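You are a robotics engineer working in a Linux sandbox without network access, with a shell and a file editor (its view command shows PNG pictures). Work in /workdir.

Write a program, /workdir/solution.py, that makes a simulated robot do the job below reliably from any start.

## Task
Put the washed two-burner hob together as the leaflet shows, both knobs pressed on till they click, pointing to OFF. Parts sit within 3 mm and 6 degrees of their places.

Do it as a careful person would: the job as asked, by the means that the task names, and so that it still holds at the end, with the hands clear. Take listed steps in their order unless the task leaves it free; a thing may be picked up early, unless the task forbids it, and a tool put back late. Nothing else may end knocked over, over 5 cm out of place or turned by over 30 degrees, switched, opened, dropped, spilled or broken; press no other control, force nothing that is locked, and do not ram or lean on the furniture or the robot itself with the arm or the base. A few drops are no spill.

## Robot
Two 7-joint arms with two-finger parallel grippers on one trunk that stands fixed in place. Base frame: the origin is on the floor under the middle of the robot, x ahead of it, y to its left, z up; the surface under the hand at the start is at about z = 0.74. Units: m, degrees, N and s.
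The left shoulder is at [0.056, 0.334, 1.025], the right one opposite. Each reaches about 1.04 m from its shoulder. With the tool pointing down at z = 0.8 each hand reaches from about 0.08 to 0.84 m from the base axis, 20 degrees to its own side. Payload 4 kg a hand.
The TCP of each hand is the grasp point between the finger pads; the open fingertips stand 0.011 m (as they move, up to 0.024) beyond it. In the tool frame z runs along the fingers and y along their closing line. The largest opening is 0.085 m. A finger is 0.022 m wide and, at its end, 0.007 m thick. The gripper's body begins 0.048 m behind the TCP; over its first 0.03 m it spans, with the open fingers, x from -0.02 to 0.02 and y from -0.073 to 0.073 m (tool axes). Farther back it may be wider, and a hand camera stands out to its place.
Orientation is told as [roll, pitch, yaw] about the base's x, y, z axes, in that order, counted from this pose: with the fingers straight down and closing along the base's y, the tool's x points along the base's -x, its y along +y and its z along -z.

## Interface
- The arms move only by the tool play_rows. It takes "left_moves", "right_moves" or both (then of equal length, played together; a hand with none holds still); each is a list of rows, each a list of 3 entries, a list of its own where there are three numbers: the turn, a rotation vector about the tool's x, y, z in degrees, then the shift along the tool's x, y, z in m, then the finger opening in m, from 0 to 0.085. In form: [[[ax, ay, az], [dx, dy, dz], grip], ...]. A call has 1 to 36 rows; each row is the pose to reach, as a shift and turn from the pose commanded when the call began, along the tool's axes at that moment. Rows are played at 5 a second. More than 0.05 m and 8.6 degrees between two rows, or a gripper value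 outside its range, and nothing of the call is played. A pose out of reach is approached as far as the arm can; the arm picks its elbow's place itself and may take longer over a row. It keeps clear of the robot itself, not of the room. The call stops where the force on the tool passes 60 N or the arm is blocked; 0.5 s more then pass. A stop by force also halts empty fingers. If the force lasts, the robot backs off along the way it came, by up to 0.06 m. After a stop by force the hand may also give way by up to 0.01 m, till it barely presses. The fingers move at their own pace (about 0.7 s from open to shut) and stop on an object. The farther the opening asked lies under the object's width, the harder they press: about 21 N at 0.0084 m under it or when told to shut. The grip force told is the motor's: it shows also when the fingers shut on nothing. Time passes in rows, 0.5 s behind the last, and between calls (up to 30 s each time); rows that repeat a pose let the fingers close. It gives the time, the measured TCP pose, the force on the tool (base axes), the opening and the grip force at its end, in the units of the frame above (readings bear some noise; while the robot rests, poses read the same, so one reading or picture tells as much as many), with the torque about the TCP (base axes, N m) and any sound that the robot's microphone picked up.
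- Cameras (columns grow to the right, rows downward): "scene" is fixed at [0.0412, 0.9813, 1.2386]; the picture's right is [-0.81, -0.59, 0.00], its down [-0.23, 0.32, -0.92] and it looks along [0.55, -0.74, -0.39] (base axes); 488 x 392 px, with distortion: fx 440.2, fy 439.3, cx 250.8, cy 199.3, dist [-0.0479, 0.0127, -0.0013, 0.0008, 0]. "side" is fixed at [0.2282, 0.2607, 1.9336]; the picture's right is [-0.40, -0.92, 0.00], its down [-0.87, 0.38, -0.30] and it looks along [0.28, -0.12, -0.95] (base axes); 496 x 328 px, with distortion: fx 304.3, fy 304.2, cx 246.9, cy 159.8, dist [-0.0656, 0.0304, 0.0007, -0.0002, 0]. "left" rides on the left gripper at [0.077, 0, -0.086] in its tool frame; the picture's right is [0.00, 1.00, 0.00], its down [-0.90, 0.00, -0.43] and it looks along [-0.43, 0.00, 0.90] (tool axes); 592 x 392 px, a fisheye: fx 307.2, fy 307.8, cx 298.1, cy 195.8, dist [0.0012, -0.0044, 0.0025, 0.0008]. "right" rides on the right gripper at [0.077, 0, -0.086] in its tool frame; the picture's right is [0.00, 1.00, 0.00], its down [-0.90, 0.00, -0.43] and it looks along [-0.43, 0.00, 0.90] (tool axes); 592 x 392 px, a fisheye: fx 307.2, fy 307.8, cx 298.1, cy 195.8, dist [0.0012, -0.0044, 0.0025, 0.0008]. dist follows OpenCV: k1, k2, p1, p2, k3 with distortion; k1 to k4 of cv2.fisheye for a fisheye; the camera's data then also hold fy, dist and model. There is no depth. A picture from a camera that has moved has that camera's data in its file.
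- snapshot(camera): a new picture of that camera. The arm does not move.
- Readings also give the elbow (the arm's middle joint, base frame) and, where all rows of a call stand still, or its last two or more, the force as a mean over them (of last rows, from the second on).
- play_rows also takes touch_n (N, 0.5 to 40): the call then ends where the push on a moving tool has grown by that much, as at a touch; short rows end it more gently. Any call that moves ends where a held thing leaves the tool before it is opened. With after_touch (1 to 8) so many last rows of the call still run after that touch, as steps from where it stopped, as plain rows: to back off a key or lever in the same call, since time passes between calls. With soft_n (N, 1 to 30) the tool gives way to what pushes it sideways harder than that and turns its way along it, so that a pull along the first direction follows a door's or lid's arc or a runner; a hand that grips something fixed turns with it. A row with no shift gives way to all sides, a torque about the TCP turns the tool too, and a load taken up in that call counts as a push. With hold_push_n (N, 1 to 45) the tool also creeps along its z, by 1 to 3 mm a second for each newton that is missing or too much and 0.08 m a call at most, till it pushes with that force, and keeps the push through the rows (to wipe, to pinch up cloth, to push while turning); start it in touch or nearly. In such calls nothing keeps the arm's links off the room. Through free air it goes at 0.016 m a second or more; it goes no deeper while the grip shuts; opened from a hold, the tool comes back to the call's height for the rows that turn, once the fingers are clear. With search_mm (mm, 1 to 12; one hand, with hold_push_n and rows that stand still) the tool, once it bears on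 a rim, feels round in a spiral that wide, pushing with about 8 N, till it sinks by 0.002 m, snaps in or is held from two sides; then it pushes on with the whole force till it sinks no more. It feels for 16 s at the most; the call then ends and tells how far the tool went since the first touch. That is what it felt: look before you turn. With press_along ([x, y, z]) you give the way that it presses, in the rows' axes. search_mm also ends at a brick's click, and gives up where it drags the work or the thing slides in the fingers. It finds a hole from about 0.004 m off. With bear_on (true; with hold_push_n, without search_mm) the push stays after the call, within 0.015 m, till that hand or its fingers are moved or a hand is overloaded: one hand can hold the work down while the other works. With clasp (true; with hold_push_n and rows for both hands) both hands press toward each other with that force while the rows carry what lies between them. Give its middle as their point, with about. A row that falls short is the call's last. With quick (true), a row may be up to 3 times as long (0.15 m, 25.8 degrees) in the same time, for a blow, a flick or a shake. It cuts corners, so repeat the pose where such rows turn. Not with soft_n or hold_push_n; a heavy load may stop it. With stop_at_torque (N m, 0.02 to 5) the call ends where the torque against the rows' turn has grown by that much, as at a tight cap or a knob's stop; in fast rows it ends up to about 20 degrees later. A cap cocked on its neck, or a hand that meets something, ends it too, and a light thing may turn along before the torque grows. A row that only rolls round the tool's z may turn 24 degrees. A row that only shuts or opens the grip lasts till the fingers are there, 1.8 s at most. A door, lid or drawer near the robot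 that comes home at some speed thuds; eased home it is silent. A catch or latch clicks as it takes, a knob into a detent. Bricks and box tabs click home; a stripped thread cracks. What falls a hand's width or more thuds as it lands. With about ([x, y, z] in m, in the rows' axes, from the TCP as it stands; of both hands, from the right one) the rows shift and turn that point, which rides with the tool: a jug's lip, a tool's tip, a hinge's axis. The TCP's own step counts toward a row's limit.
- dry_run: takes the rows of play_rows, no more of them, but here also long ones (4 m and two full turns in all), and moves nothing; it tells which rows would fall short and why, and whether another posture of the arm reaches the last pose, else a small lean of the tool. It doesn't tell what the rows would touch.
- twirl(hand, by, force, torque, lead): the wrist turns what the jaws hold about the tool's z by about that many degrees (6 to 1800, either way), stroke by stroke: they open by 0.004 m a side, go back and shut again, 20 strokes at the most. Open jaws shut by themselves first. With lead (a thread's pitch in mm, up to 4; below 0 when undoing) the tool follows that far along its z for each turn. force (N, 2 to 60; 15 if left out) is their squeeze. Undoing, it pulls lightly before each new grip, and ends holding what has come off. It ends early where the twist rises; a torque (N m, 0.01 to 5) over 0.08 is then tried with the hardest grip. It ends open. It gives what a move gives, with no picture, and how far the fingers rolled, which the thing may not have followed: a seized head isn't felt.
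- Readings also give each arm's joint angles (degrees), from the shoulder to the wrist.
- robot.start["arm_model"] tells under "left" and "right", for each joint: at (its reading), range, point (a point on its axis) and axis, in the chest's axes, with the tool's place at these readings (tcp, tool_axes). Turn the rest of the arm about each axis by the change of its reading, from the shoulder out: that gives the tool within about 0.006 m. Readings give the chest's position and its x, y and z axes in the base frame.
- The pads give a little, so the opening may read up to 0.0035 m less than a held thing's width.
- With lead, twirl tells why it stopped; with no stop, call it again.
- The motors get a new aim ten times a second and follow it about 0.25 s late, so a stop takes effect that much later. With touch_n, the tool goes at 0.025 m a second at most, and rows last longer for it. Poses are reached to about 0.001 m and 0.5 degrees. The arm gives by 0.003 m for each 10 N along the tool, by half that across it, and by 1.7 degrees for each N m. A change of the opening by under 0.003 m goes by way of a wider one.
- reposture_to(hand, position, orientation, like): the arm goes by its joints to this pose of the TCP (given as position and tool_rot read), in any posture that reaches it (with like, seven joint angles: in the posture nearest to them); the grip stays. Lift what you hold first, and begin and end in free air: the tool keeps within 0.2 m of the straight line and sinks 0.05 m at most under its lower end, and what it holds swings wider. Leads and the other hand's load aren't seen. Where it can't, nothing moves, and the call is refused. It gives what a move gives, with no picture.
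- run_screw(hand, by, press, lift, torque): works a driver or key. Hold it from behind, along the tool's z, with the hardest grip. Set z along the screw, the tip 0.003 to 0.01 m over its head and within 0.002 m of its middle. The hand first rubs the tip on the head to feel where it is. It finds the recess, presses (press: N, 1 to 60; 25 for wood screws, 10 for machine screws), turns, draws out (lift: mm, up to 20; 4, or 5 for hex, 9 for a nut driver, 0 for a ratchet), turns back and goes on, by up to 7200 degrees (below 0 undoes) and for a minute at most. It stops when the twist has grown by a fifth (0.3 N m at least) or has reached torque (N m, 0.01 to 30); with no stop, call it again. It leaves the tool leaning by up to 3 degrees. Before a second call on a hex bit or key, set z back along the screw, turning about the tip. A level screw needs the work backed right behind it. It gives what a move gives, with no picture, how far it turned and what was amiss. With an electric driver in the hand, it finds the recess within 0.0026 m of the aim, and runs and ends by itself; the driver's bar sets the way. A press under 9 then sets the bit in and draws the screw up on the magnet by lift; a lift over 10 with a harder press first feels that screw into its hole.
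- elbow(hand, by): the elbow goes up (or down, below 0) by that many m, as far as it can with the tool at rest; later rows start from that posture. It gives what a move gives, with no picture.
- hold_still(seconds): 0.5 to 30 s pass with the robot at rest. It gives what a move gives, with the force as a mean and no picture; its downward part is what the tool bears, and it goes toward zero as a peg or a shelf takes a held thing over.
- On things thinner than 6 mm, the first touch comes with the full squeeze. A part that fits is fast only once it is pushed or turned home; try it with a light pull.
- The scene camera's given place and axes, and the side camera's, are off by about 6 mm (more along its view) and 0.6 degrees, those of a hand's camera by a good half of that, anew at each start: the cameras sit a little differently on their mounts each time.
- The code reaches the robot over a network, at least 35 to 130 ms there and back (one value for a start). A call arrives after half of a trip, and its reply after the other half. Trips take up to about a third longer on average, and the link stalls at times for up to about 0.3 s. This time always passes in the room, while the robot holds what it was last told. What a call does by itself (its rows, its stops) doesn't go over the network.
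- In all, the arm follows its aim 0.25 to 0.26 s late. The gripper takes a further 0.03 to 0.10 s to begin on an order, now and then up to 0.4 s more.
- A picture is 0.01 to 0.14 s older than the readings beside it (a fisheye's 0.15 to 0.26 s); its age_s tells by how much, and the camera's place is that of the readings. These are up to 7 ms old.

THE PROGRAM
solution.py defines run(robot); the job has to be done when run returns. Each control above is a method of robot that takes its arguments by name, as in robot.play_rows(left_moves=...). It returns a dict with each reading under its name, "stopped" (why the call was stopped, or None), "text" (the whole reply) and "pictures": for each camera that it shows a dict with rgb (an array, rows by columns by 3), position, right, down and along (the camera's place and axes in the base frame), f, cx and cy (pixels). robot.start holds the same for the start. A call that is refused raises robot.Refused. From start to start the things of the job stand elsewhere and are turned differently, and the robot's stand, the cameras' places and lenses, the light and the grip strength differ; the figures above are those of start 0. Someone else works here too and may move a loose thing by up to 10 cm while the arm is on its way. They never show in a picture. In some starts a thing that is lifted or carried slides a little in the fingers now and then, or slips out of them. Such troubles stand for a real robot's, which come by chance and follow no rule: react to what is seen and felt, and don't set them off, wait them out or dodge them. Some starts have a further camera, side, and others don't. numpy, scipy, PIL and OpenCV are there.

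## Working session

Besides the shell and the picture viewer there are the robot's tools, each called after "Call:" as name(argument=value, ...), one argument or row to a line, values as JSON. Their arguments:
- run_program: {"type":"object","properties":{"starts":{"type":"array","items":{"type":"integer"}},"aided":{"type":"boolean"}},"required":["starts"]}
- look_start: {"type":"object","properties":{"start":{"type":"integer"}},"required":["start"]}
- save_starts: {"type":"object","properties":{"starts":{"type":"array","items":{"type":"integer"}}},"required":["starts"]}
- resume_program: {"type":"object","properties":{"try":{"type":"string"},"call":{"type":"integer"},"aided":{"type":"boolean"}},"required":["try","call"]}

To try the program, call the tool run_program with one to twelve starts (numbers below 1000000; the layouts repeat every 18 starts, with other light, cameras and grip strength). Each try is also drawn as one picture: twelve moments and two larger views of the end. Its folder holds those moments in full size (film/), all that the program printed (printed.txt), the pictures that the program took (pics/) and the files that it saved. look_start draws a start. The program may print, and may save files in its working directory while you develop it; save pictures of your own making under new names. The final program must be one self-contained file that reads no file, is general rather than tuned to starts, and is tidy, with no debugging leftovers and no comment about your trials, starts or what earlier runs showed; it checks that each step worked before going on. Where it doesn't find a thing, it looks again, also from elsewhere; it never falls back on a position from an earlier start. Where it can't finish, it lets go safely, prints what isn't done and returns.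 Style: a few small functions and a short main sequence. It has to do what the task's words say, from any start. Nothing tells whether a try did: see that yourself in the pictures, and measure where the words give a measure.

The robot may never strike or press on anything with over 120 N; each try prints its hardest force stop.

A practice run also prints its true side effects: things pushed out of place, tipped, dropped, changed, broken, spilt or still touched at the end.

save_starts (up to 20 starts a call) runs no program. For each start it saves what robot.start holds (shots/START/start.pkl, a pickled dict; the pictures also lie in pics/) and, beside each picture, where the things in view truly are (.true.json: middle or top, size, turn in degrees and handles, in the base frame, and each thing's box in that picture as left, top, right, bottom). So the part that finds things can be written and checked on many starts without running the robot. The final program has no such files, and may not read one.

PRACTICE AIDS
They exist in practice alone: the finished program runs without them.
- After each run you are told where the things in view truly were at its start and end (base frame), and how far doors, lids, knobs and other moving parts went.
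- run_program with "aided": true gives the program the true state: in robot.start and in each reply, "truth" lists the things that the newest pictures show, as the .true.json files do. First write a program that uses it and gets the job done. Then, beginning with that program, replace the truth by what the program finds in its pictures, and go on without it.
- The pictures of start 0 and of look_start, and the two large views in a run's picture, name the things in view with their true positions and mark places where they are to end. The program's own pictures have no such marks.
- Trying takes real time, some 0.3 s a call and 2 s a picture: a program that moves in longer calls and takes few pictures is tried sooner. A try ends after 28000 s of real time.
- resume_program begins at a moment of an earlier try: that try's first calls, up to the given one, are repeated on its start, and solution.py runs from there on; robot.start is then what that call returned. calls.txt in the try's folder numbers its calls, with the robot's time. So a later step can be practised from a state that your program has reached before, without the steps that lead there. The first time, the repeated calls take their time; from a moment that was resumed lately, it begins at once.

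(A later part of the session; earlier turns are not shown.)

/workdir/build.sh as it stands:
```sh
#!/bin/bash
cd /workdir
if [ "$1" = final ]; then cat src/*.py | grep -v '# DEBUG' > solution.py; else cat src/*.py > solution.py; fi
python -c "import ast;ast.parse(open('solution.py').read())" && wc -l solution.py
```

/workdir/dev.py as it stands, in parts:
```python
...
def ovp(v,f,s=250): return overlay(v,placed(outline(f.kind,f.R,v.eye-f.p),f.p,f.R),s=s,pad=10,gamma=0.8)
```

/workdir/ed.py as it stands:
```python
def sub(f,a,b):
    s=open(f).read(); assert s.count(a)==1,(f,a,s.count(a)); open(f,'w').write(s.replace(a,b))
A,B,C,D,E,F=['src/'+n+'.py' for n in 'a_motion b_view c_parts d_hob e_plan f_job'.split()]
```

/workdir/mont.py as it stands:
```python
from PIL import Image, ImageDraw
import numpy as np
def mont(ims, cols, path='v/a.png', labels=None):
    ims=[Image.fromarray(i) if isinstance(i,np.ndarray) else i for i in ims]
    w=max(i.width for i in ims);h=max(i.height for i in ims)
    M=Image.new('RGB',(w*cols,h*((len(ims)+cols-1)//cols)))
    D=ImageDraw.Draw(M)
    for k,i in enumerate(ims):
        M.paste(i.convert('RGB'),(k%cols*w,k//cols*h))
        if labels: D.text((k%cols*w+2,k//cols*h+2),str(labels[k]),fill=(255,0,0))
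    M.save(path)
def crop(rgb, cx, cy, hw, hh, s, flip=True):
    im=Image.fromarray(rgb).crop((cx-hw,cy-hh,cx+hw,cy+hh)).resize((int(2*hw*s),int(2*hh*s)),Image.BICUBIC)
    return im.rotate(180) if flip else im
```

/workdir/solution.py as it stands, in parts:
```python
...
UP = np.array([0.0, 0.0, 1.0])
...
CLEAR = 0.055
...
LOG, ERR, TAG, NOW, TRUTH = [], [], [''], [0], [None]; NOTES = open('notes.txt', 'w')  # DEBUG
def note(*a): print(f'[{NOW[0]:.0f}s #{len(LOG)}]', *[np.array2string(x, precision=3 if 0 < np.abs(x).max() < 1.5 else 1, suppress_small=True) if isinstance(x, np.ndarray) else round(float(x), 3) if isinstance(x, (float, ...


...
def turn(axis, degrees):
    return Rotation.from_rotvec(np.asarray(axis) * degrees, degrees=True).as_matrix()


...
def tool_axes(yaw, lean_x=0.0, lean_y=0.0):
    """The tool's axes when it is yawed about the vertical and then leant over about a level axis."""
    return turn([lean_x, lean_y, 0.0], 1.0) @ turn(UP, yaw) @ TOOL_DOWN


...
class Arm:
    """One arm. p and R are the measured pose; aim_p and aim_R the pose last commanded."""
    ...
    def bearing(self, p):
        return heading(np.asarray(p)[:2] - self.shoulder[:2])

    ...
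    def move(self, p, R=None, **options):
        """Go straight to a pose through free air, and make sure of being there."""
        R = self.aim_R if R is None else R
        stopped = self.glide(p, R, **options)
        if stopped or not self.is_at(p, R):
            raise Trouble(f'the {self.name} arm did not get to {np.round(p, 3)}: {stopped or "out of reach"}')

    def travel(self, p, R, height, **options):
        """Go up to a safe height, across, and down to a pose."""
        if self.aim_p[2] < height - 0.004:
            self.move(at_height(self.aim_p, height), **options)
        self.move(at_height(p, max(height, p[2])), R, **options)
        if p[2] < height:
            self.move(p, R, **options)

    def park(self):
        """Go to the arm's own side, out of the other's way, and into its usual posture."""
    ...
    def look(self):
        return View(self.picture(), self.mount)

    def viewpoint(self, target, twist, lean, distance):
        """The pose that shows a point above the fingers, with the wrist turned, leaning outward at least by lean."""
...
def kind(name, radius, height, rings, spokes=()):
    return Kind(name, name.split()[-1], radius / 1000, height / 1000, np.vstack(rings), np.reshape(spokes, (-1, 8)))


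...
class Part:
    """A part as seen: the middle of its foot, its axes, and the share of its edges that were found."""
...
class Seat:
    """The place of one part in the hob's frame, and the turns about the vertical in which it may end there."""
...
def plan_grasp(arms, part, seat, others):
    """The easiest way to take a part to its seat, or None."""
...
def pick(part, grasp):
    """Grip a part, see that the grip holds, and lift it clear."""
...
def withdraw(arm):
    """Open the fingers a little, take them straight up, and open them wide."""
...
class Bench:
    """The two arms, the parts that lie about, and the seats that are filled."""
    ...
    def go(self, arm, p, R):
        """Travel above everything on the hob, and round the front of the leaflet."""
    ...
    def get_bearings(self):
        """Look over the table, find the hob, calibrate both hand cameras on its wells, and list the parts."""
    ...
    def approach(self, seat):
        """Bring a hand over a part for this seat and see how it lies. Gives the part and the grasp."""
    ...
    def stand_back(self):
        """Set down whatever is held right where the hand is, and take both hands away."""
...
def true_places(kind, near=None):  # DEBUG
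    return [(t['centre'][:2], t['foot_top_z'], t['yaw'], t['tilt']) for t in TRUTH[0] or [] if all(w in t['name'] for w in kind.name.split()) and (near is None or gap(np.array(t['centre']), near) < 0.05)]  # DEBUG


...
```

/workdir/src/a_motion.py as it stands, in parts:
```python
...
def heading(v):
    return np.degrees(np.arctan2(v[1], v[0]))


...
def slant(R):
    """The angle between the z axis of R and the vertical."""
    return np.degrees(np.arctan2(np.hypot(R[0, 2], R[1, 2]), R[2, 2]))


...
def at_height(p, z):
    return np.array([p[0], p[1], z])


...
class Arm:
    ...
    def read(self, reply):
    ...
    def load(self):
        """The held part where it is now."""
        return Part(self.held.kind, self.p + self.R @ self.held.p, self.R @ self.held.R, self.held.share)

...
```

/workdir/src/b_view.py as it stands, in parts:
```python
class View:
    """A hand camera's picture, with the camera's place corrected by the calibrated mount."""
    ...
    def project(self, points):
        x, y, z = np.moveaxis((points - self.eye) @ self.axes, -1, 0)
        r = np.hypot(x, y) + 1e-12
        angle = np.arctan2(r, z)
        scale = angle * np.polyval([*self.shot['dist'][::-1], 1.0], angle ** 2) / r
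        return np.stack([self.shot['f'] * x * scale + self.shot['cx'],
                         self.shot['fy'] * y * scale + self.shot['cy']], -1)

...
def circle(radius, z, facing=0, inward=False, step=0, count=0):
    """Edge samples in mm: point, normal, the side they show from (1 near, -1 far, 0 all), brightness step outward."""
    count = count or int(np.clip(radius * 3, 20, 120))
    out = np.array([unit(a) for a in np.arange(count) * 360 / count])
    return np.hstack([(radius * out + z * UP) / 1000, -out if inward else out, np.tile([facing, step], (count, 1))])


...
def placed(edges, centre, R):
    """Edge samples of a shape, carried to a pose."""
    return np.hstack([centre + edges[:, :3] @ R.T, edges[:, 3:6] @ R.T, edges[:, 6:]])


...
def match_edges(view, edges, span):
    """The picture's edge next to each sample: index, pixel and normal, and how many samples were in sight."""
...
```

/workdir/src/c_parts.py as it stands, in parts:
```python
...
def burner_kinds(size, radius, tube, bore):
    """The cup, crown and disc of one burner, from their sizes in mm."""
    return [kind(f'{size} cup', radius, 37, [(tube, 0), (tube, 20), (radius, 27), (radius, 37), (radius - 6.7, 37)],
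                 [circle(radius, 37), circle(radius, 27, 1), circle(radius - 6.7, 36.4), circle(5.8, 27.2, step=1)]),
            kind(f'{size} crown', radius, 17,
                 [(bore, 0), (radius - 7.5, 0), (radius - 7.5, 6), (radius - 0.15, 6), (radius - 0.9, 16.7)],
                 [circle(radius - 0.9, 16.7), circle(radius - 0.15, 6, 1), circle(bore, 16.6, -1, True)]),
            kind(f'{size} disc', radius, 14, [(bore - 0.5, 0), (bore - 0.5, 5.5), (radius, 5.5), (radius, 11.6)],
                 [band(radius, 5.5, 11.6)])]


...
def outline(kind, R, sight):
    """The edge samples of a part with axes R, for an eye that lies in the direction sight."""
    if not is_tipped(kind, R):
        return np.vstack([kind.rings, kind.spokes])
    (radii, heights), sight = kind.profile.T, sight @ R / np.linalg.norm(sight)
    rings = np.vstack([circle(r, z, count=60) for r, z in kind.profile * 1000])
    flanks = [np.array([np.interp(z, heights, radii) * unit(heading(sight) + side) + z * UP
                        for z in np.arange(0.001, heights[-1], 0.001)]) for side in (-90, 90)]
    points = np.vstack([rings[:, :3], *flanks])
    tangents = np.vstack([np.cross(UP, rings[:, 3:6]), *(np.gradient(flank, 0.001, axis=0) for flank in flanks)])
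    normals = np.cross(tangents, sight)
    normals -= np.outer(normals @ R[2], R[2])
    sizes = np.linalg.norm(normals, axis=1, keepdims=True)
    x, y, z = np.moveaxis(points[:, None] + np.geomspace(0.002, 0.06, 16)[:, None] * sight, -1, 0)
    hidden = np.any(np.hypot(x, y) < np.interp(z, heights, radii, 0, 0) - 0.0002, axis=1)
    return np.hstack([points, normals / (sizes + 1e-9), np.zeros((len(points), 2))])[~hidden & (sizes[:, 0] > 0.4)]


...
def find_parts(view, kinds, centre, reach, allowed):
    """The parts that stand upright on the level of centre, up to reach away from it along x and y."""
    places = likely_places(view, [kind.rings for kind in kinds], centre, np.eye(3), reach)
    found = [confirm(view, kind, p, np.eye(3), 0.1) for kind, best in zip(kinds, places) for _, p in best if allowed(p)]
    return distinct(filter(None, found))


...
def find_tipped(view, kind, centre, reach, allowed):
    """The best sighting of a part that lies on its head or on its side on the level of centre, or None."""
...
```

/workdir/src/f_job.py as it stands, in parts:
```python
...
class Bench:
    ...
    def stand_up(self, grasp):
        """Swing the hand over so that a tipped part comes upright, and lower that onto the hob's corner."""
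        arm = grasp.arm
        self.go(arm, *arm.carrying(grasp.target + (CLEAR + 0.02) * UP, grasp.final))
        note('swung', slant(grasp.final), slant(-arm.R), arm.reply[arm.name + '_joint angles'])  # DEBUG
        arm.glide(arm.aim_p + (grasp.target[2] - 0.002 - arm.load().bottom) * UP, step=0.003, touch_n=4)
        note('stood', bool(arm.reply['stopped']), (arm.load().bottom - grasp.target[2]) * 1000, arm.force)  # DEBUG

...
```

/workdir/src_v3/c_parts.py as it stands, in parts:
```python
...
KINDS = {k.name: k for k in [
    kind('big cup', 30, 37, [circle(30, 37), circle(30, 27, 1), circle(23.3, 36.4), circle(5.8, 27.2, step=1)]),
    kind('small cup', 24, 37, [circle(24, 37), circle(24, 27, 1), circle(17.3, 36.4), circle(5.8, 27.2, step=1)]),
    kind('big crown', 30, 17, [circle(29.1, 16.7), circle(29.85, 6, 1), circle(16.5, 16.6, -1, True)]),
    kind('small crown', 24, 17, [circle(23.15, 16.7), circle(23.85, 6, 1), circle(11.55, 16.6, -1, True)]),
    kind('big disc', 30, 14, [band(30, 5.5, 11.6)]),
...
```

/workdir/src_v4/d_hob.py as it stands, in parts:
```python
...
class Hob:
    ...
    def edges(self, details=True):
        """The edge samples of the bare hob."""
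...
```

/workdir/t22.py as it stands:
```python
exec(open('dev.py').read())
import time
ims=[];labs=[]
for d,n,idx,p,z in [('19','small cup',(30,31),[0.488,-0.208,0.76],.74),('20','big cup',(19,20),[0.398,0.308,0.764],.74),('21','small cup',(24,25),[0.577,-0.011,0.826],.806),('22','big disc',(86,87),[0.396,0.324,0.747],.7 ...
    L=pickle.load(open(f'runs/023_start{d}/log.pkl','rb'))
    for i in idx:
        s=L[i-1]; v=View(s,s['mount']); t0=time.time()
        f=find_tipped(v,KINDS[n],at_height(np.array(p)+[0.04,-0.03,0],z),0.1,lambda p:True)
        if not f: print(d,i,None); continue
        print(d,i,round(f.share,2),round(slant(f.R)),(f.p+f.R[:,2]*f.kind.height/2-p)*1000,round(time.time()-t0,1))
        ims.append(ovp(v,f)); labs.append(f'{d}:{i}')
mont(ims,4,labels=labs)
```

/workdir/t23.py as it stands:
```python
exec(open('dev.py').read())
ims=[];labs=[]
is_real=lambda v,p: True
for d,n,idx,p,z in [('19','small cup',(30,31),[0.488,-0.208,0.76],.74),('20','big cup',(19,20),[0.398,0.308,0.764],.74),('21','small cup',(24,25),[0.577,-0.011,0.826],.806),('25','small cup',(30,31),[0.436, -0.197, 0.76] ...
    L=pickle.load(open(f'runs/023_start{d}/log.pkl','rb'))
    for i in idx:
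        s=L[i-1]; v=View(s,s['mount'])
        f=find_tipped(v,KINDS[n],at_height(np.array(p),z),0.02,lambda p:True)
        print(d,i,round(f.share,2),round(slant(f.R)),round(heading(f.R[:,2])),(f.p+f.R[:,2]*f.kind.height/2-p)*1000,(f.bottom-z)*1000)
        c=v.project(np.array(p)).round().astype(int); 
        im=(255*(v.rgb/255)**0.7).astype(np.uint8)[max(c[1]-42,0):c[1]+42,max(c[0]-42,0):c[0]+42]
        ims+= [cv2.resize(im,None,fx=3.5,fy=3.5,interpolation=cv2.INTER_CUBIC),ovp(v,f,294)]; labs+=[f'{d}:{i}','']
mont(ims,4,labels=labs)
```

View /workdir/v/a.png

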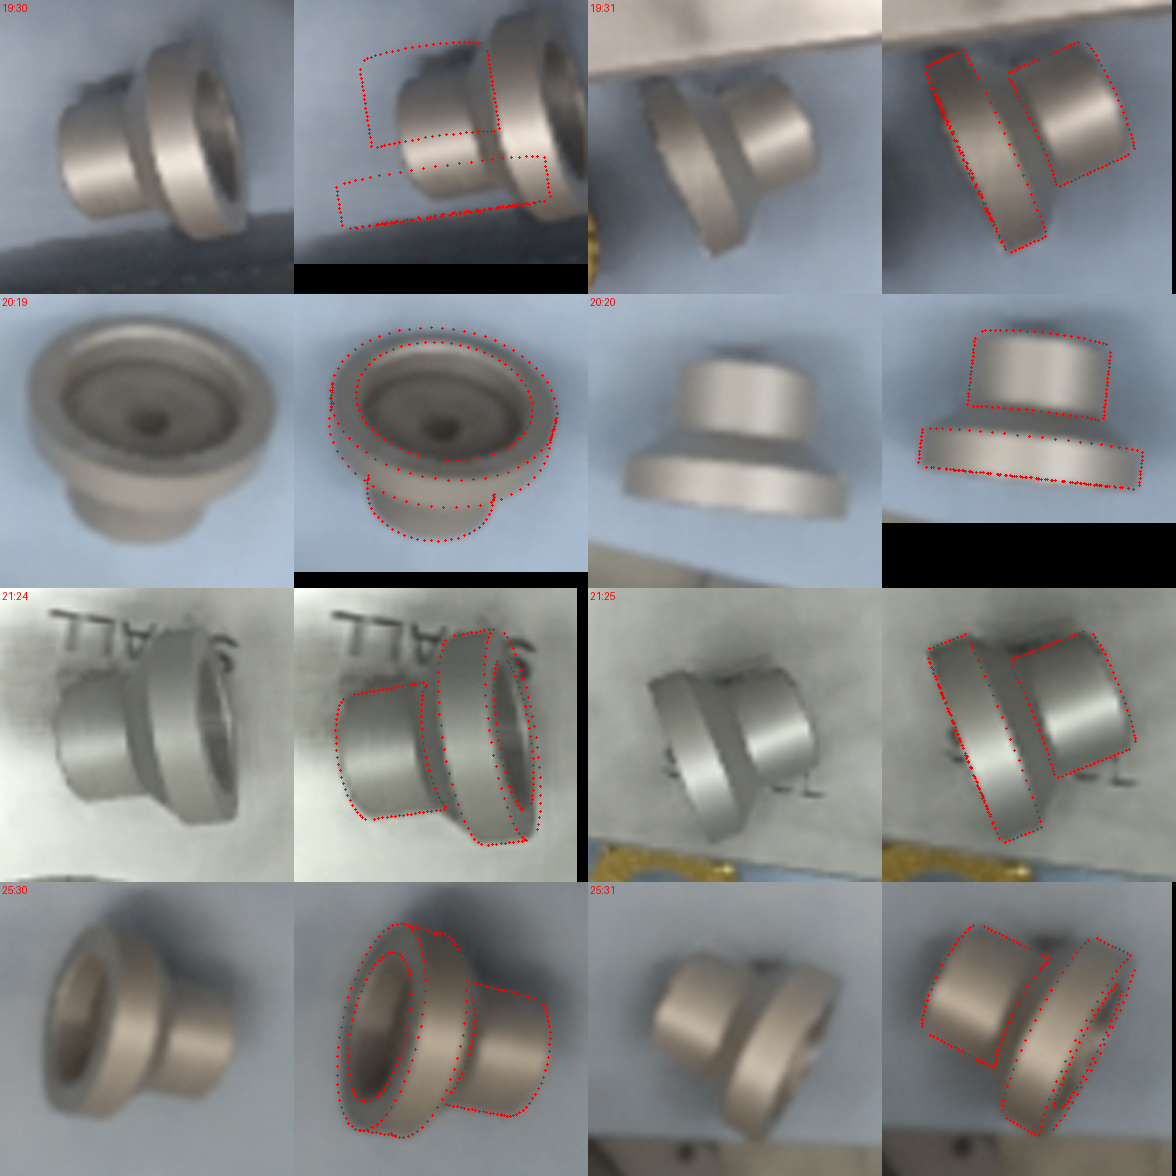

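```bash
cd /workdir && cat > t24.py <<'EOF'
exec(open('dev.py').read())
import copy
is_real=lambda v,p: True
def ringsof(prof,keep=None):
    return np.vstack([circle(r,z,count=60) for r,z in prof])
for d,n,idx,p,z in [('19','small cup',(31,),[0.488,-0.208,0.76],.74),('20','big cup',(19,20),[0.398,0.308,0.764],.74),('21','small cup',(24,25),[0.577,-0.011,0.826],.806),('25','small cup',(30,31),[0.436, -0.197, 0.76],.74),('22','big disc',(86,87),[0.396,0.324,0.747],.74),('23','big disc',(79,80),[0.482,0.45,0.747],.74)]:
    L=pickle.load(open(f'runs/023_start{d}/log.pkl','rb'))
    for i in idx:
        s=L[i-1]; v=View(s,s['mount']); K=KINDS[n]
        f=find_tipped(v,K,at_height(np.array(p),z),0.02,lambda p:True)
        e=outline(K,f.R,v.eye-f.p); E=placed(e,f.p,f.R)
        index,pix,acr,_=match_edges(v,E,2.5)
        miss=np.sum((pix-v.project(E[index,:3]))*acr,1)
        rz=np.c_[np.hypot(e[:,0],e[:,1]),e[:,2]]
        # signed along the outward (radial) or axial normal
        dr=np.sum((v.project(placed(np.c_[e[:,:2]*(1+0.001/rz[:,:1]),e[:,2:]],f.p,f.R)[index,:3])-v.project(E[index,:3]))*acr,1)
        dz=np.sum((v.project(E[index,:3]+0.001*f.R[:,2])-v.project(E[index,:3]))*acr,1)
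        out=[]
        for r,h in K.profile:
            m=(np.abs(rz-[r,h]).sum(1)<1e-6); mm=m[index]
            if mm.sum()<5: out.append(f'{m.sum()}: -'); continue
            A=np.c_[dr[mm],dz[mm]]; x=np.linalg.solve(A.T@A+np.eye(2)*1.0,A.T@miss[mm])
            out.append(f'{m.sum()} ok{np.sum(np.abs(miss[mm])<0.8)} dr{x[0]:.1f} dz{x[1]:.1f}')
        print(d,i,round(f.share,2),' | '.join(out))
EOF
python t24.py
```

```text
19 31 0.7 23 ok8 dr-0.2 dz0.9 | 23 ok0 dr0.2 dz-1.1 | 25 ok22 dr0.3 dz-0.1 | 46 ok35 dr-0.2 dz0.2 | 46 ok37 dr-0.7 dz-0.0
20 19 0.82 33 ok30 dr0.4 dz0.9 | 0: - | 34 ok30 dr-0.2 dz-0.3 | 60 ok49 dr-0.3 dz-0.5 | 60 ok45 dr-0.2 dz0.1
20 20 0.69 22 ok8 dr0.3 dz0.9 | 22 ok0 dr0.2 dz-1.4 | 24 ok18 dr-0.8 dz-0.0 | 44 ok33 dr0.1 dz0.3 | 44 ok34 dr-0.9 dz0.2
21 24 0.7 25 ok19 dr-1.0 dz-0.3 | 24 ok11 dr1.4 dz0.3 | 27 ok23 dr-0.0 dz-0.1 | 50 ok26 dr-0.7 dz0.1 | 50 ok36 dr0.5 dz-0.2
21 25 0.74 22 ok13 dr-0.0 dz0.5 | 22 ok7 dr0.1 dz-0.9 | 24 ok21 dr-0.1 dz-0.3 | 44 ok36 dr-0.1 dz0.1 | 44 ok37 dr-0.6 dz0.0
25 30 0.69 33 ok16 dr-0.4 dz-0.1 | 18 ok0 dr-0.5 dz1.5 | 35 ok28 dr0.2 dz-0.4 | 60 ok54 dr-0.1 dz-0.1 | 60 ok38 dr-0.4 dz0.2
25 31 0.65 23 ok11 dr0.0 dz0.6 | 23 ok0 dr-0.0 dz-0.6 | 25 ok24 dr0.1 dz-0.1 | 46 ok25 dr-1.7 dz0.0 | 46 ok34 dr1.0 dz-0.1
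22 86 0.83 60 ok45 dr-0.1 dz-0.2 | 34 ok26 dr-0.2 dz-0.7 | 60 ok57 dr0.2 dz0.4 | 33 ok30 dr-0.0 dz-0.8
22 87 0.77 60 ok37 dr-0.4 dz0.4 | 33 ok22 dr-0.3 dz1.0 | 60 ok52 dr0.2 dz-0.1 | 32 ok32 dr0.1 dz-0.2
23 79 0.7 60 ok36 dr-0.6 dz0.3 | 33 ok19 dr-0.3 dz1.0 | 60 ok46 dr0.5 dz1.0 | 33 ok32 dr0.1 dz-0.4
23 80 0.9 60 ok49 dr-0.1 dz0.6 | 38 ok32 dr-0.1 dz0.3 | 60 ok60 dr-0.0 dz-0.3 | 38 ok30 dr0.2 dz-0.6
```

```bash
cd /workdir && cat > e1.py <<'EOF'
exec(open('ed.py').read())
sub(C,"[(tube, 0), (tube, 20), (radius, 27), (radius, 37), (radius - 6.7, 37)]","[(tube, 0.6), (tube, 19), (radius, 26.9), (radius - 0.2, 37), (radius - 6.7, 37)]")
sub(C,"[(bore - 0.5, 0), (bore - 0.5, 5.5), (radius, 5.5), (radius, 11.6)]","[(bore - 0.7, 0.3), (bore - 0.6, 5.9), (radius, 5.9), (radius, 11.4)]")
sub(C,'''    return np.hstack([points, normals / (sizes + 1e-9), np.zeros((len(points), 2))])[~hidden & (sizes[:, 0] > 0.4)]
''','''    edges = np.hstack([points, normals / (sizes + 1e-9), np.zeros((len(points), 2))])[~hidden & (sizes[:, 0] > 0.4)]
    return edges[np.unique(np.round(np.cross(edges[:, :3], sight) / 0.002), axis=0, return_index=True)[1]]
''')
EOF
python e1.py && python t23.py && python t22.py; nproc
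```

```text
19 30 0.66 70 102 [ 0.066 -0.101 -0.577] -0.4421341624289976
19 31 0.73 72 102 [ 0.327 -0.389 -0.508] -0.6331727955961597
20 19 0.88 66 -172 [ 0.582 -1.286 -0.895] -1.0530458207648197
20 20 0.76 68 -171 [ 2.829 -0.532  1.475] 0.8596648420140518
21 24 0.64 72 114 [-0.528 -1.403  1.131] 1.0109289781408126
21 25 0.73 71 114 [-0.209 -1.277  1.072] 1.1629196697405808
25 30 0.71 70 -111 [ 1.168 -0.945 -1.261] -1.1286610987321088
25 31 0.7 71 -110 [ 0.282 -0.287 -1.832] -1.682219743454283
19 30 None
19 31 0.74 72 [ 0.267 -0.367 -0.653] 4.1
20 19 0.89 66 [ 0.598 -1.274 -0.949] 5.0
20 20 0.76 68 [ 2.748 -0.544  1.296] 4.7
21 24 None
21 25 0.73 71 [-0.116 -1.325  1.257] 3.6
22 86 0.79 176 [ 0.685  0.219 -0.952] 0.2
22 87 0.85 179 [ 1.411  0.78  -1.034] 0.1
23 79 0.75 179 [-2.232 -0.892  0.573] 0.2
23 80 0.91 172 [-1.778  0.119 -1.176] 0.2
25 30 None
25 31 0.7 68 [ -10.531 -115.163   -2.365] 3.8
2
```

```bash
cd /workdir && cat > flip.py <<'EOF'


def run(robot):
    """Development only: turns parts on their heads on the hob's corners, and takes pictures of them."""
    global refit
    bench = Bench(robot); real = refit
    try:
        bench.get_bearings()
        for family, side in FLIPS[int(abs(robot.start['left_position'][0]) * 1e4) % len(FLIPS)]:
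            seat = Seat(bench.arms[0].hob, family, side); TAG[0] = 'flip ' + seat.name; note('=====', TAG[0])
            part, _ = bench.approach(seat)
            fake = Part(part.kind, part.p + part.kind.profile[:, 1].max() * UP, turn([1, 0, 0], 180), 1)
            grasp = plan_grasp([bench.arms[side == 'right']], fake, seat, bench.loose); arm = grasp.arm
            bench.go(arm, grasp.p + (arm.hob.p[2] + CLEAR - fake.bottom) * UP, grasp.R)
            refit = lambda views, part, *a: Part(part.kind, part.p.copy(), part.R, 1)
            pick(fake, grasp)
            refit = real
            arm.look()
            bench.stand_up(grasp)
            arm.look()
            spot = at_height(arm.load().p, arm.hob.p[2])
            withdraw(arm)
            for twist, distance in ((20, 0.3), (200, 0.3), (110, 0.17)):
                bench.go(arm, *arm.viewpoint(spot, twist, 5, distance))
                arm.look(); note('pic', true_places(seat.kind, spot))
    except (Trouble, robot.Refused) as trouble:
        print('Stopped:', trouble)
    finally:
        pickle.dump(LOG, open('log.pkl', 'wb')); pickle.dump(ERR, open('err.pkl', 'wb'))
    bench.stand_back()
FLIPS = [[('crown', 'left'), ('knob', 'right')], [('crown', 'right'), ('knob', 'left')], [('disc', 'right'), ('cup', 'left')]]
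EOF
./build.sh && cat flip.py >> solution.py
```

```text
1130 solution.py
```

Call:
run_program(
  starts=[1,2,3,4,5],
  aided=true,
)

```text
start 1: the program ran to its end; ended at 273 s after 140 calls; force stops 0; side effects: none; picture: runs/024_start1/film.png
truly, at the start (base frame, m): big burner cup middle [0.436, 0.263, 0.758], turned 152.0 degrees; spill dish middle [0.615, 0.354, 0.746], turned -69.0 degrees; big flame crown middle [0.463, -0.13, 0.748], turned -110.0 degrees; big burner disc middle [0.464, 0.374, 0.747], turned -11.0 degrees; pot rest middle [0.835, 0.395, 0.763], turned -104.0 degrees; small burner cup middle [0.46, -0.267, 0.758], turned -69.0 degrees; spill dish middle [0.601, -0.417, 0.746], turned -94.0 degrees; small flame crown middle [0.44, 0.171, 0.748], turned -27.0 degrees; small burner disc middle [0.473, -0.345, 0.747], turned 7.0 degrees; pot rest middle [0.838, -0.486, 0.763], turned -16.0 degrees; control knob middle [0.491, 0.059, 0.751], turned 93.0 degrees; control knob middle [0.463, -0.033, 0.751], turned -140.0 degrees; two-burner hob middle [0.671, -0.027, 0.779], turned -90.0 degrees
truly, at the end (base frame, m): big burner cup middle [0.605, 0.065, 0.83], turned 146.0 degrees; spill dish middle [0.615, 0.354, 0.746], turned -69.0 degrees; big flame crown middle [0.463, -0.13, 0.748], turned -110.0 degrees; big burner disc middle [0.464, 0.374, 0.747], turned -11.0 degrees; pot rest middle [0.835, 0.395, 0.763], turned -104.0 degrees; small burner cup middle [0.46, -0.267, 0.758], turned -69.0 degrees; spill dish middle [0.601, -0.417, 0.746], turned -94.0 degrees; small flame crown middle [0.44, 0.171, 0.748], turned -27.0 degrees; small burner disc middle [0.577, -0.207, 0.813], turned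 140.0 degrees; pot rest middle [0.838, -0.486, 0.763], turned -16.0 degrees; control knob middle [0.491, 0.059, 0.751], turned 93.0 degrees; control knob middle [0.463, -0.033, 0.751], turned -140.0 degrees

start 2: the program ran to its end; ended at 266 s after 126 calls; force stops 0; side effects: none; picture: runs/024_start2/film.png
truly, at the start (base frame, m): big burner cup middle [0.421, 0.312, 0.758], turned -75.0 degrees; spill dish middle [0.56, 0.514, 0.746], turned 72.0 degrees; big flame crown middle [0.399, -0.05, 0.748], turned -82.0 degrees; big burner disc middle [0.381, 0.408, 0.747], turned -59.0 degrees; pot rest middle [0.783, 0.463, 0.763], turned -81.0 degrees; small burner cup middle [0.371, -0.169, 0.758], turned 13.0 degrees; spill dish middle [0.535, -0.326, 0.746], turned -90.0 degrees; small flame crown middle [0.403, 0.165, 0.748], turned -93.0 degrees; small burner disc middle [0.4, -0.267, 0.747], turned -130.0 degrees; pot rest middle [0.745, -0.351, 0.763], turned 47.0 degrees; control knob middle [0.376, 0.039, 0.751], turned 101.0 degrees; control knob middle [0.436, 0.039, 0.751], turned 30.0 degrees; two-burner hob middle [0.621, 0.073, 0.779], turned -90.0 degrees
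truly, at the end (base frame, m): big burner cup middle [0.421, 0.312, 0.758], turned -75.0 degrees; spill dish middle [0.56, 0.514, 0.746], turned 72.0 degrees; big flame crown middle [0.399, -0.05, 0.748], turned -82.0 degrees; big burner disc middle [0.381, 0.408, 0.747], turned -59.0 degrees; pot rest middle [0.783, 0.463, 0.763], turned -81.0 degrees; small burner cup middle [0.371, -0.169, 0.758], turned 13.0 degrees; spill dish middle [0.535, -0.326, 0.746], turned -90.0 degrees; small flame crown middle [0.523, -0.117, 0.814], turned 116.0 degrees; small burner disc middle [0.4, -0.267, 0.747], turned -130.0 degrees; pot rest middle [0.745, -0.351, 0.763], turned 47.0 degrees; control knob middle [0.376, 0.039, 0.751], turned 101.0 degrees; control knob middle [0.491, 0.118, 0.823], turned 98.0 degrees
Stopped: the left arm did not get to [0.523 0.259 0.885]: out of reach

start 3: the program ran to its end; ended at 258 s after 137 calls; force stops 0; side effects: none; picture: runs/024_start3/film.png
truly, at the start (base frame, m): big burner cup middle [0.464, 0.269, 0.758], turned -167.0 degrees; spill dish middle [0.662, 0.514, 0.746], turned -78.0 degrees; big flame crown middle [0.472, 0.018, 0.748], turned -83.0 degrees; big burner disc middle [0.433, 0.438, 0.747], turned -103.0 degrees; pot rest middle [0.915, 0.52, 0.763], turned -164.0 degrees; small burner cup middle [0.452, -0.094, 0.758], turned 66.0 degrees; spill dish middle [0.589, -0.309, 0.746], turned -89.0 degrees; small flame crown middle [0.455, 0.524, 0.748], turned 114.0 degrees; small burner disc middle [0.454, -0.177, 0.747], turned 100.0 degrees; pot rest middle [0.805, -0.279, 0.763], turned 10.0 degrees; control knob middle [0.46, 0.096, 0.751], turned 109.0 degrees; control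 knob middle [0.482, 0.167, 0.751], turned -110.0 degrees; two-burner hob middle [0.671, 0.122, 0.779], turned -90.0 degrees
truly, at the end (base frame, m): big burner cup middle [0.464, 0.269, 0.758], turned -167.0 degrees; spill dish middle [0.662, 0.514, 0.746], turned -78.0 degrees; big flame crown middle [0.561, 0.315, 0.814], turned 83.0 degrees; big burner disc middle [0.433, 0.438, 0.747], turned -103.0 degrees; pot rest middle [0.915, 0.52, 0.763], turned -164.0 degrees; small burner cup middle [0.452, -0.094, 0.758], turned 66.0 degrees; spill dish middle [0.589, -0.309, 0.746], turned -89.0 degrees; small flame crown middle [0.455, 0.524, 0.748], turned 114.0 degrees; small burner disc middle [0.454, -0.177, 0.747], turned 100.0 degrees; pot rest middle [0.805, -0.279, 0.763], turned 10.0 degrees; control knob middle [0.586, -0.036, 0.822], turned -19.0 degrees; control knob middle [0.482, 0.167, 0.751], turned -110.0 degrees

start 4: the program ran to its end; ended at 262 s after 125 calls; force stops 0; side effects: none; picture: runs/024_start4/film.png
truly, at the start (base frame, m): big burner cup middle [0.354, 0.185, 0.758], turned -162.0 degrees; spill dish middle [0.509, 0.355, 0.746], turned -98.0 degrees; big flame crown middle [0.366, -0.171, 0.748], turned -87.0 degrees; big burner disc middle [0.359, 0.369, 0.747], turned -84.0 degrees; pot rest middle [0.729, 0.41, 0.763], turned -129.0 degrees; small burner cup middle [0.343, -0.29, 0.758], turned 1.0 degrees; spill dish middle [0.501, -0.411, 0.746], turned -88.0 degrees; small flame crown middle [0.355, 0.101, 0.748], turned -102.0 degrees; small burner disc middle [0.369, -0.435, 0.747], turned 41.0 degrees; pot rest middle [0.77, -0.444, 0.763], turned 84.0 degrees; control knob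 middle [0.347, 0.027, 0.751], turned 50.0 degrees; control knob middle [0.377, -0.036, 0.751], turned -57.0 degrees; two-burner hob middle [0.571, -0.027, 0.779], turned -90.0 degrees
truly, at the end (base frame, m): big burner cup middle [0.354, 0.185, 0.758], turned -162.0 degrees; spill dish middle [0.509, 0.355, 0.746], turned -98.0 degrees; big flame crown middle [0.47, 0.158, 0.814], turned 65.0 degrees; big burner disc middle [0.359, 0.369, 0.747], turned -84.0 degrees; pot rest middle [0.729, 0.41, 0.763], turned -129.0 degrees; small burner cup middle [0.343, -0.29, 0.758], turned 1.0 degrees; spill dish middle [0.501, -0.411, 0.746], turned -88.0 degrees; small flame crown middle [0.355, 0.101, 0.748], turned -102.0 degrees; small burner disc middle [0.369, -0.435, 0.747], turned 41.0 degrees; pot rest middle [0.77, -0.444, 0.763], turned 84.0 degrees; control knob middle [0.347, 0.027, 0.751], turned 50.0 degrees; control knob middle [0.457, -0.133, 0.822], turned 173.0 degrees
Stopped: the right arm did not get to [ 0.473 -0.212  0.887]: out of reach

start 5: the program ran to its end; ended at 316 s after 166 calls; force stops 0; side effects: none; picture: runs/024_start5/film.png
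truly, at the start (base frame, m): big burner cup middle [0.406, 0.264, 0.758], turned -92.0 degrees; spill dish middle [0.57, 0.586, 0.746], turned -71.0 degrees; big flame crown middle [0.414, 0.013, 0.748], turned -99.0 degrees; big burner disc middle [0.496, 0.422, 0.747], turned -92.0 degrees; pot rest middle [0.821, 0.501, 0.763], turned -108.0 degrees; small burner cup middle [0.388, -0.127, 0.758], turned -162.0 degrees; spill dish middle [0.521, -0.234, 0.746], turned -90.0 degrees; small flame crown middle [0.38, 0.488, 0.748], turned 123.0 degrees; small burner disc middle [0.392, -0.293, 0.747], turned -67.0 degrees; pot rest middle [0.781, -0.277, 0.763], turned -30.0 degrees; control knob middle [0.42, 0.187, 0.751], turned 26.0 degrees; control knob middle [0.424, 0.089, 0.751], turned -173.0 degrees; two-burner hob middle [0.621, 0.123, 0.779], turned -90.0 degrees
truly, at the end (base frame, m): big burner cup middle [0.601, 0.25, 0.797], turned -35.0 degrees; spill dish middle [0.57, 0.586, 0.746], turned -71.0 degrees; big flame crown middle [0.414, 0.013, 0.748], turned -99.0 degrees; big burner disc middle [0.496, 0.422, 0.747], turned -92.0 degrees; pot rest middle [0.821, 0.501, 0.763], turned -108.0 degrees; small burner cup middle [0.388, -0.127, 0.758], turned -162.0 degrees; spill dish middle [0.521, -0.234, 0.746], turned -90.0 degrees; small flame crown middle [0.38, 0.488, 0.748], turned 123.0 degrees; small burner disc middle [0.526, -0.06, 0.813], turned 85.0 degrees; pot rest middle [0.781, -0.277, 0.763], turned -30.0 degrees; control knob middle [0.42, 0.187, 0.751], turned 26.0 degrees; control knob middle [0.424, 0.089, 0.751], turned -173.0 degrees
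```

```bash
cd /workdir && for d in runs/024*; do echo "## $d"; grep -E "=====|down|grip|swung|stood|pic|resync|STOP|HEARD" $d/notes.txt | cut -c1-170; done 2>&1 | grep -v "^.*cal " | head -100
```

```text
## runs/024_start1
[91s #16] ===== flip right small disc
[158s #18] down False [ 0.122  0.061 -0.017] lean 40.0 twist 267.699 cost 32.64
[160s #18] grip 47.6 43.6
[169s #19] swung 60.0 80.105 [-66.8, 94.7, -73.4, 115.8, -7.8, 8.2, 110.6]
[174s #19] stood True 4.686 [0.  0.8 0.6]
[186s #21] pic [([0.577, -0.207], [0.806, 0.82], 140.0, 180)]
[194s #22] pic [([0.577, -0.207], [0.806, 0.82], 140.0, 180)]
[199s #23] pic [([0.577, -0.207], [0.806, 0.82], 140.0, 180)]
[199s #23] ===== flip left big cup
[226s #25] down False [0.291 0.236 0.933] lean 40.0 twist 71.509 cost 33.165
[228s #25] grip 59.8 42.6
[236s #26] swung 60.0 80.512 [-56.9, 105.4, -87.2, 112.5, 70.5, 15.5, 34.7]
[241s #26] stood True 12.77 [0.5 0.6 0. ]
[253s #28] pic []
[261s #29] pic []
[266s #30] pic []
## runs/024_start2
[93s #16] ===== flip right small crown
[157s #18] down False [-0.346 -0.789  0.283] lean 40.0 twist 100.963 cost 32.031
[159s #18] grip 46.8 24.4
[168s #19] swung 60.0 80.0 [-54.9, 92.3, -71.3, 118.0, 149.4, -7.9, -47.1]
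[173s #19] stood True 0.915 [-0.5  0.4  0.6]
[185s #21] pic [([0.523, -0.117], [0.806, 0.823], 116.0, 180)]
[193s #22] pic [([0.523, -0.117], [0.806, 0.823], 116.0, 180)]
[199s #23] pic [([0.523, -0.117], [0.806, 0.823], 116.0, 180)]
[199s #23] ===== flip left knob
[240s #25] down False [-1.04  -0.92   0.545] lean 40.0 twist 53.817 cost 32.004
[241s #25] grip 32.4 24.8
[248s #26] resync left [ -46.5 -115.8    1.1] [ 70.5 -31.5 -15.7]
[250s #26] resync left [ 0.9 -1.3 89.1] [-0.  0.  0.]
[252s #26] resync left [ 3.6 -1.7 74.4] [ 0.083  0.401 -0.344]
## runs/024_start3
[90s #16] ===== flip left big crown
[140s #18] down False [ 0.084  0.204 -1.123] lean 40.0 twist 82.949 cost 32.964
[142s #18] grip 59.4 42.5
[150s #19] swung 60.0 79.8 [-77.6, 92.5, -71.0, 117.9, 150.8, -7.9, -47.9]
[155s #19] stood True 5.797 [ 0.2  0.6 -0.5]
[166s #21] pic [([0.561, 0.315], [0.806, 0.823], 83.0, 180)]
[174s #22] pic [([0.561, 0.315], [0.806, 0.823], 83.0, 180)]
[179s #23] pic [([0.561, 0.315], [0.806, 0.823], 83.0, 180)]
[179s #23] ===== flip right knob
[213s #25] down False [ 0.149 -0.517 -0.3  ] lean 40.0 twist 93.047 cost 32.716
[214s #25] grip 31.9 42.5
[223s #26] swung 60.0 80.502 [-166.8, -62.5, -150.3, 108.0, -108.6, 101.9, 160.2]
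[228s #26] stood False -0.838 [ 0.4 -0.1  1. ]
[240s #28] pic [([0.586, -0.036], [0.799, 0.844], -19.0, 89)]
[248s #29] pic [([0.586, -0.036], [0.799, 0.844], -19.0, 89)]
[253s #30] pic [([0.586, -0.036], [0.799, 0.844], -19.0, 89)]
## runs/024_start4
[101s #16] ===== flip left big crown
[152s #18] down False [-0.594 -0.314 -0.678] lean 40.0 twist 104.448 cost 32.816
[154s #18] grip 59.0 26.6
[162s #19] swung 60.0 80.11 [-65.9, 94.0, -70.4, 126.7, 165.3, -6.3, -59.5]
[167s #19] stood True 4.223 [ 0.1 -0.4 -0.2]
[179s #21] pic [([0.47, 0.158], [0.806, 0.823], 65.0, 180)]
[186s #22] pic [([0.47, 0.158], [0.806, 0.823], 65.0, 180)]
[192s #23] pic [([0.47, 0.158], [0.806, 0.823], 65.0, 180)]
[192s #23] ===== flip right knob
[233s #25] down False [1.6 0.  0.1] lean 40.0 twist 89.638 cost 31.721
[235s #25] grip 33.4 26.7
[242s #26] resync right [-37.8  76.8   2.2] [-53.9 -15.6   5.2]
[243s #26] resync right [ 0.9  0.1 90.1] [-0.187  0.419  0.021]
[245s #26] resync right [ 3.7  0.2 85.2] [-0.036  0.319  0.015]
[246s #26] resync right [ 4.9  0.4 83.2] [-0.272  0.846  0.082]
[247s #26] resync right [ 5.2  0.7 87.9] [-0.36   1.352  0.241]
## runs/024_start5
[135s #24] ===== flip right small disc
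[197s #26] down False [ 0.123  0.435 -0.834] lean 40.0 twist 68.322 cost 32.267
[199s #26] grip 47.4 37.2
[208s #27] swung 60.0 80.0 [-49.3, 98.9, -78.3, 114.4, 33.4, 9.3, 71.0]
[212s #27] stood True 9.908 [-0.5  0.8 -0.1]
[224s #29] pic [([0.526, -0.06], [0.806, 0.82], 85.0, 180)]
[232s #30] pic [([0.526, -0.06], [0.806, 0.82], 85.0, 180)]
[237s #31] pic [([0.526, -0.06], [0.806, 0.82], 85.0, 180)]
[237s #31] ===== flip left big cup
[262s #33] down False [0.029 0.388 0.928] lean 40.0 twist 72.218 cost 32.414
[264s #33] grip 59.4 37.5
[273s #34] swung 60.0 79.9 [-80.6, 93.1, -71.8, 124.6, 147.8, -4.2, -44.0]
[277s #34] stood True 12.537 [ 0.3 -0.7  0. ]
[290s #36] pic []
[297s #37] pic []
[303s #38] pic []
```

```bash
cd /workdir && cat > swing.py <<'EOF'


def run(robot):
    arms = [Arm(robot, 'left'), Arm(robot, 'right')]
    for arm in arms: arm.park()
    for arm in arms:
        for x, y in ((0.44, 0.15), (0.44, 0.3), (0.58, 0.15), (0.58, 0.3)):
            y = y if arm.side > 0 else y - 0.36
            for twist in (70, 90, 110):
                p = np.array([x, y, 0.9]); R = tool_axes(arm.bearing(p) + arm.side * twist); out = []
                try:
                    arm.travel(p, R, 0.95)
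                    for lean in (40, 80, 0):
                        arm.move(p, R @ turn([0, 1, 0], lean))
                        if lean != 40: out.append(np.round(arm.reply[arm.name + '_joint angles']).astype(int).tolist())
                        if lean == 80: out.append(round(arm.reply[arm.name + '_elbow'][2], 2))
                except Trouble as t:
                    out.append(str(t)); arm.park()
                note(arm.name, x, y, twist, *out)
        arm.park()
EOF
./build.sh && cat swing.py >> solution.py; python - <<'EOF'
import pickle
s=pickle.load(open('/workdir/shots/0/start.pkl','rb'))
print(s['arm_model']['left']['range'])
EOF
python - <<'EOF'
import glob,json
for d in sorted(glob.glob('/workdir/shots/*'),key=lambda s:int(s.split('/')[-1])):
    for f in glob.glob(d+'/pics/*scene*.true.json'):
        T=json.load(open(f)); T=T if isinstance(T,list) else T.get('things',T)
        print([t['centre'][:2] for t in T if 'hob' in t['name']],end=' ')
EOF
```

```text
1130 solution.py
[[-175.0, 175.0], [-126.0, 126.0], [-175.0, 175.0], [2.0, 145.0], [-175.0, 175.0], [-117.0, 117.0], [-175.0, 175.0]]
[[0.671, 0.122]] [[0.671, -0.027]] [[0.621, 0.073]] [[0.671, 0.122]] [[0.571, -0.027]] [[0.621, 0.123]] [[0.571, 0.073]] [[0.671, 0.073]] [[0.671, 0.023]] [[0.621, -0.027]] [[0.671, 0.022]] [[0.521, 0.023], [0.796, 0.082]] [[0.621, 0.022]] [[0.621, 0.173]] [[0.621, 0.023]] [[0.671, -0.027]] [[0.571, 0.072]] [[0.621, 0.072]] 
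```

Call:
run_program(
  starts=[0],
  aided=true,
)

```text
start 0: the program ran to its end; ended at 265 s after 150 calls; force stops 0; side effects: none; picture: runs/025_start0/film.png
truly, at the start (base frame, m): big burner cup middle [0.479, 0.561, 0.758], turned 19.0 degrees; spill dish middle [0.673, 0.562, 0.746], turned 87.0 degrees; big flame crown middle [0.461, -0.004, 0.748], turned -94.0 degrees; big burner disc middle [0.459, 0.408, 0.747], turned -116.0 degrees; pot rest middle [0.893, 0.491, 0.763], turned 169.0 degrees; small burner cup middle [0.446, -0.109, 0.758], turned -61.0 degrees; spill dish middle [0.584, -0.239, 0.746], turned -91.0 degrees; small flame crown middle [0.476, 0.311, 0.748], turned 3.0 degrees; small burner disc middle [0.447, -0.22, 0.747], turned 79.0 degrees; pot rest middle [0.792, -0.311, 0.763], turned 46.0 degrees; control knob middle [0.424, 0.084, 0.751], turned -16.0 degrees; control knob middle [0.485, 0.121, 0.751], turned -79.0 degrees; two-burner hob middle [0.671, 0.122, 0.779], turned -90.0 degrees
truly, at the end (base frame, m): big burner cup middle [0.479, 0.561, 0.758], turned 19.0 degrees; spill dish middle [0.673, 0.562, 0.746], turned 87.0 degrees; big flame crown middle [0.461, -0.004, 0.748], turned -94.0 degrees; big burner disc middle [0.459, 0.408, 0.747], turned -116.0 degrees; pot rest middle [0.893, 0.491, 0.763], turned 169.0 degrees; small burner cup middle [0.446, -0.109, 0.758], turned -61.0 degrees; spill dish middle [0.584, -0.239, 0.746], turned -91.0 degrees; small flame crown middle [0.476, 0.311, 0.748], turned 3.0 degrees; small burner disc middle [0.447, -0.22, 0.747], turned 79.0 degrees; pot rest middle [0.792, -0.311, 0.763], turned 46.0 degrees; control knob middle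 [0.424, 0.084, 0.751], turned -16.0 degrees; control knob middle [0.485, 0.121, 0.751], turned -79.0 degrees
```

```bash
cd /workdir && cat runs/025*/notes.txt | cut -c1-200
```

```text
[20s #0] left 0.44 0.15 70 [-29, 86, -66, 70, 0, 94, 112] 1.06 [-10, 36, -54, 103, 34, 59, 79]
[29s #0] left 0.44 0.15 90 [-44, 87, -71, 88, 1, 70, 107] 1.05 [-7, 34, -48, 103, 29, 57, 62]
[39s #0] left 0.44 0.15 110 [-58, 91, -75, 108, 6, 44, 100] 1.02 [-4, 32, -43, 103, 25, 56, 46]
[49s #0] left 0.44 0.3 70 [-53, 81, -59, 78, -5, 91, 118] 1.1 [-30, 29, -48, 110, 26, 53, 84]
[58s #0] left 0.44 0.3 90 [-68, 82, -63, 95, -6, 69, 116] 1.09 [-27, 27, -43, 110, 23, 52, 68]
[68s #0] left 0.44 0.3 110 [-82, 85, -67, 113, -6, 44, 113] 1.07 [-23, 25, -36, 110, 19, 50, 52]
[79s #0] left 0.58 0.15 70 [-13, 93, -65, 22, -4, 118, 109] 1.01 [-4, 47, -44, 76, 33, 70, 87]
[89s #0] left 0.58 0.15 90 [-33, 88, -68, 60, -6, 82, 107] 1.04 [-2, 46, -40, 76, 30, 68, 69]
[98s #0] left 0.58 0.15 110 [-47, 89, -74, 86, -2, 50, 103] 1.04 [1, 44, -33, 76, 24, 67, 53]
[108s #0] left 0.58 0.3 70 [-35, 88, -59, 38, -9, 110, 113] 1.05 [-19, 43, -40, 82, 29, 66, 88]
[118s #0] left 0.58 0.3 90 [-52, 85, -63, 67, -9, 79, 111] 1.07 [-17, 41, -35, 83, 25, 64, 71]
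[128s #0] left 0.58 0.3 110 [-66, 87, -70, 92, -7, 48, 108] 1.06 [-14, 40, -30, 83, 21, 63, 54]
[143s #0] right 0.44 -0.21 70 [-39, 85, -65, 74, -1, 93, 114] 1.07 [-19, 33, -54, 107, 32, 56, 79]
[152s #0] right 0.44 -0.21 90 [-54, 86, -69, 92, 0, 70, 109] 1.06 [-16, 31, -48, 107, 28, 54, 64]
[162s #0] right 0.44 -0.21 110 [-68, 90, -73, 110, 4, 44, 103] 1.03 [-13, 29, -42, 107, 24, 53, 47]
[173s #0] right 0.44 -0.06 70 [-13, 88, -68, 57, 0, 100, 110] 1.04 [4, 41, -53, 94, 36, 64, 80]
[182s #0] right 0.44 -0.06 90 [-29, 89, -72, 80, 1, 74, 105] 1.04 [6, 38, -47, 94, 31, 62, 63]
[192s #0] right 0.44 -0.06 110 [-42, 92, -77, 100, 6, 46, 98] 1.02 [9, 37, -42, 94, 27, 60, 47]
[203s #0] right 0.58 -0.21 70 [-23, 91, -63, 32, -5, 113, 111] 1.03 [-10, 45, -44, 80, 32, 68, 87]
[213s #0] right 0.58 -0.21 90 [-41, 87, -67, 64, -6, 80, 108] 1.05 [-8, 43, -38, 80, 27, 66, 70]
[223s #0] right 0.58 -0.21 110 [-55, 89, -73, 89, -4, 49, 104] 1.04 [-5, 42, -33, 80, 23, 65, 53]
[230s #0] resync right [-2.4 -1.1  0.3] [ -8.8 -10.5  -0.8]
[231s #0] resync right [ -2.7   0.4 -44.8] [-0.157  0.006 -0.625]
[236s #0] right 0.58 -0.06 70 the right arm did not get to [ 0.58 -0.06  0.9 ]: out of reach
[248s #0] right 0.58 -0.06 90 [-19, 92, -75, 49, 1, 87, 102] 1.02 [7, 52, -46, 66, 36, 75, 68]
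[259s #0] right 0.58 -0.06 110 [-35, 94, -81, 78, 7, 53, 95] 1.0 [9, 51, -42, 66, 33, 74, 50]
```

```bash
cd /workdir && cat > t25.py <<'EOF'
exec(open('dev.py').read())
ims=[];labs=[]
is_real0=is_real
is_real=lambda v,p: True
for d,n,idx,p in [('2','small crown',(21,23),[0.523,-0.117,0.814]),('3','big crown',(22,23),[0.561,0.315,0.814]),('4','big crown',(21,23),[0.47,0.158,0.814]),('3','knob',(28,29,30),[0.586,-0.036,0.822]),('1','small disc',(21,),[0.577,-0.207,0.813])]:
    L=pickle.load(open(f'runs/024_start{d}/log.pkl','rb'))
    for i in idx:
        s=L[i-1]; v=View(s,s['mount']); p=np.array(p); z=0.806
        f=find_tipped(v,KINDS[n],at_height(p,z),0.02,lambda p:True)
        u=find_parts(v,KINDS.values(),at_height(p,z),0.02,lambda p:True)
        print(d,i,round(f.share,2),round(slant(f.R)),round(heading(f.R[:,2])),(f.p+f.R[:,2]*f.kind.height/2-p)*1000,(f.bottom-z)*1000,[(q.kind.name,round(q.share,2),is_real0(v,q)) for q in u])
        c=v.project(np.array(p)).round().astype(int); h=int(12/np.linalg.norm(v.eye-p))
        im=(255*(v.rgb/255)**0.7).astype(np.uint8)[max(c[1]-h,0):c[1]+h,max(c[0]-h,0):c[0]+h]
        ims+= [cv2.resize(im,(240,240),interpolation=cv2.INTER_CUBIC),ovp(v,f,240)]; labs+=[f'{d}:{i}','']
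mont(ims,4,labels=labs)
EOF
python t25.py
```

```text
2 21 0.7 176 -2 [ 1.122 -0.454 -1.521] -3.2924305522865627 [('small crown', np.float64(0.67), np.True_)]
2 23 0.57 176 134 [ 0.673 -0.899 -1.303] -3.132949087694792 [('small crown', np.float64(0.36), np.False_)]
3 22 0.9 179 177 [1.746 1.409 1.508] 0.9919371469718774 [('big crown', np.float64(0.83), np.True_)]
3 23 0.64 178 90 [ 0.309  0.954 -2.711] -4.00205037404211 [('big crown', np.float64(0.55), np.False_)]
4 21 0.79 179 -154 [-2.339 -0.155  2.485] 1.9260102347828933 [('big crown', np.float64(0.74), np.True_)]
4 23 0.62 179 -76 [-1.709 -0.142  0.876] 0.069304972847406 [('big crown', np.float64(0.7), np.True_)]
3 28 0.88 90 -113 [-0.303 -0.506  3.172] 1.3889037598624476 [('knob', np.float64(0.48), np.False_)]
3 29 0.93 92 -113 [1.564 0.869 3.278] 2.03460698515201 [('small cup', np.float64(0.49), np.False_)]
3 30 0.84 90 -112 [0.876 0.37  3.14 ] 1.5016476134568357 [('rest', np.float64(0.29), np.False_)]
1 21 0.8 174 -2 [ 0.093 -0.975 -1.344] -1.378874540539199 [('rest', np.float64(0.31), np.False_)]
```

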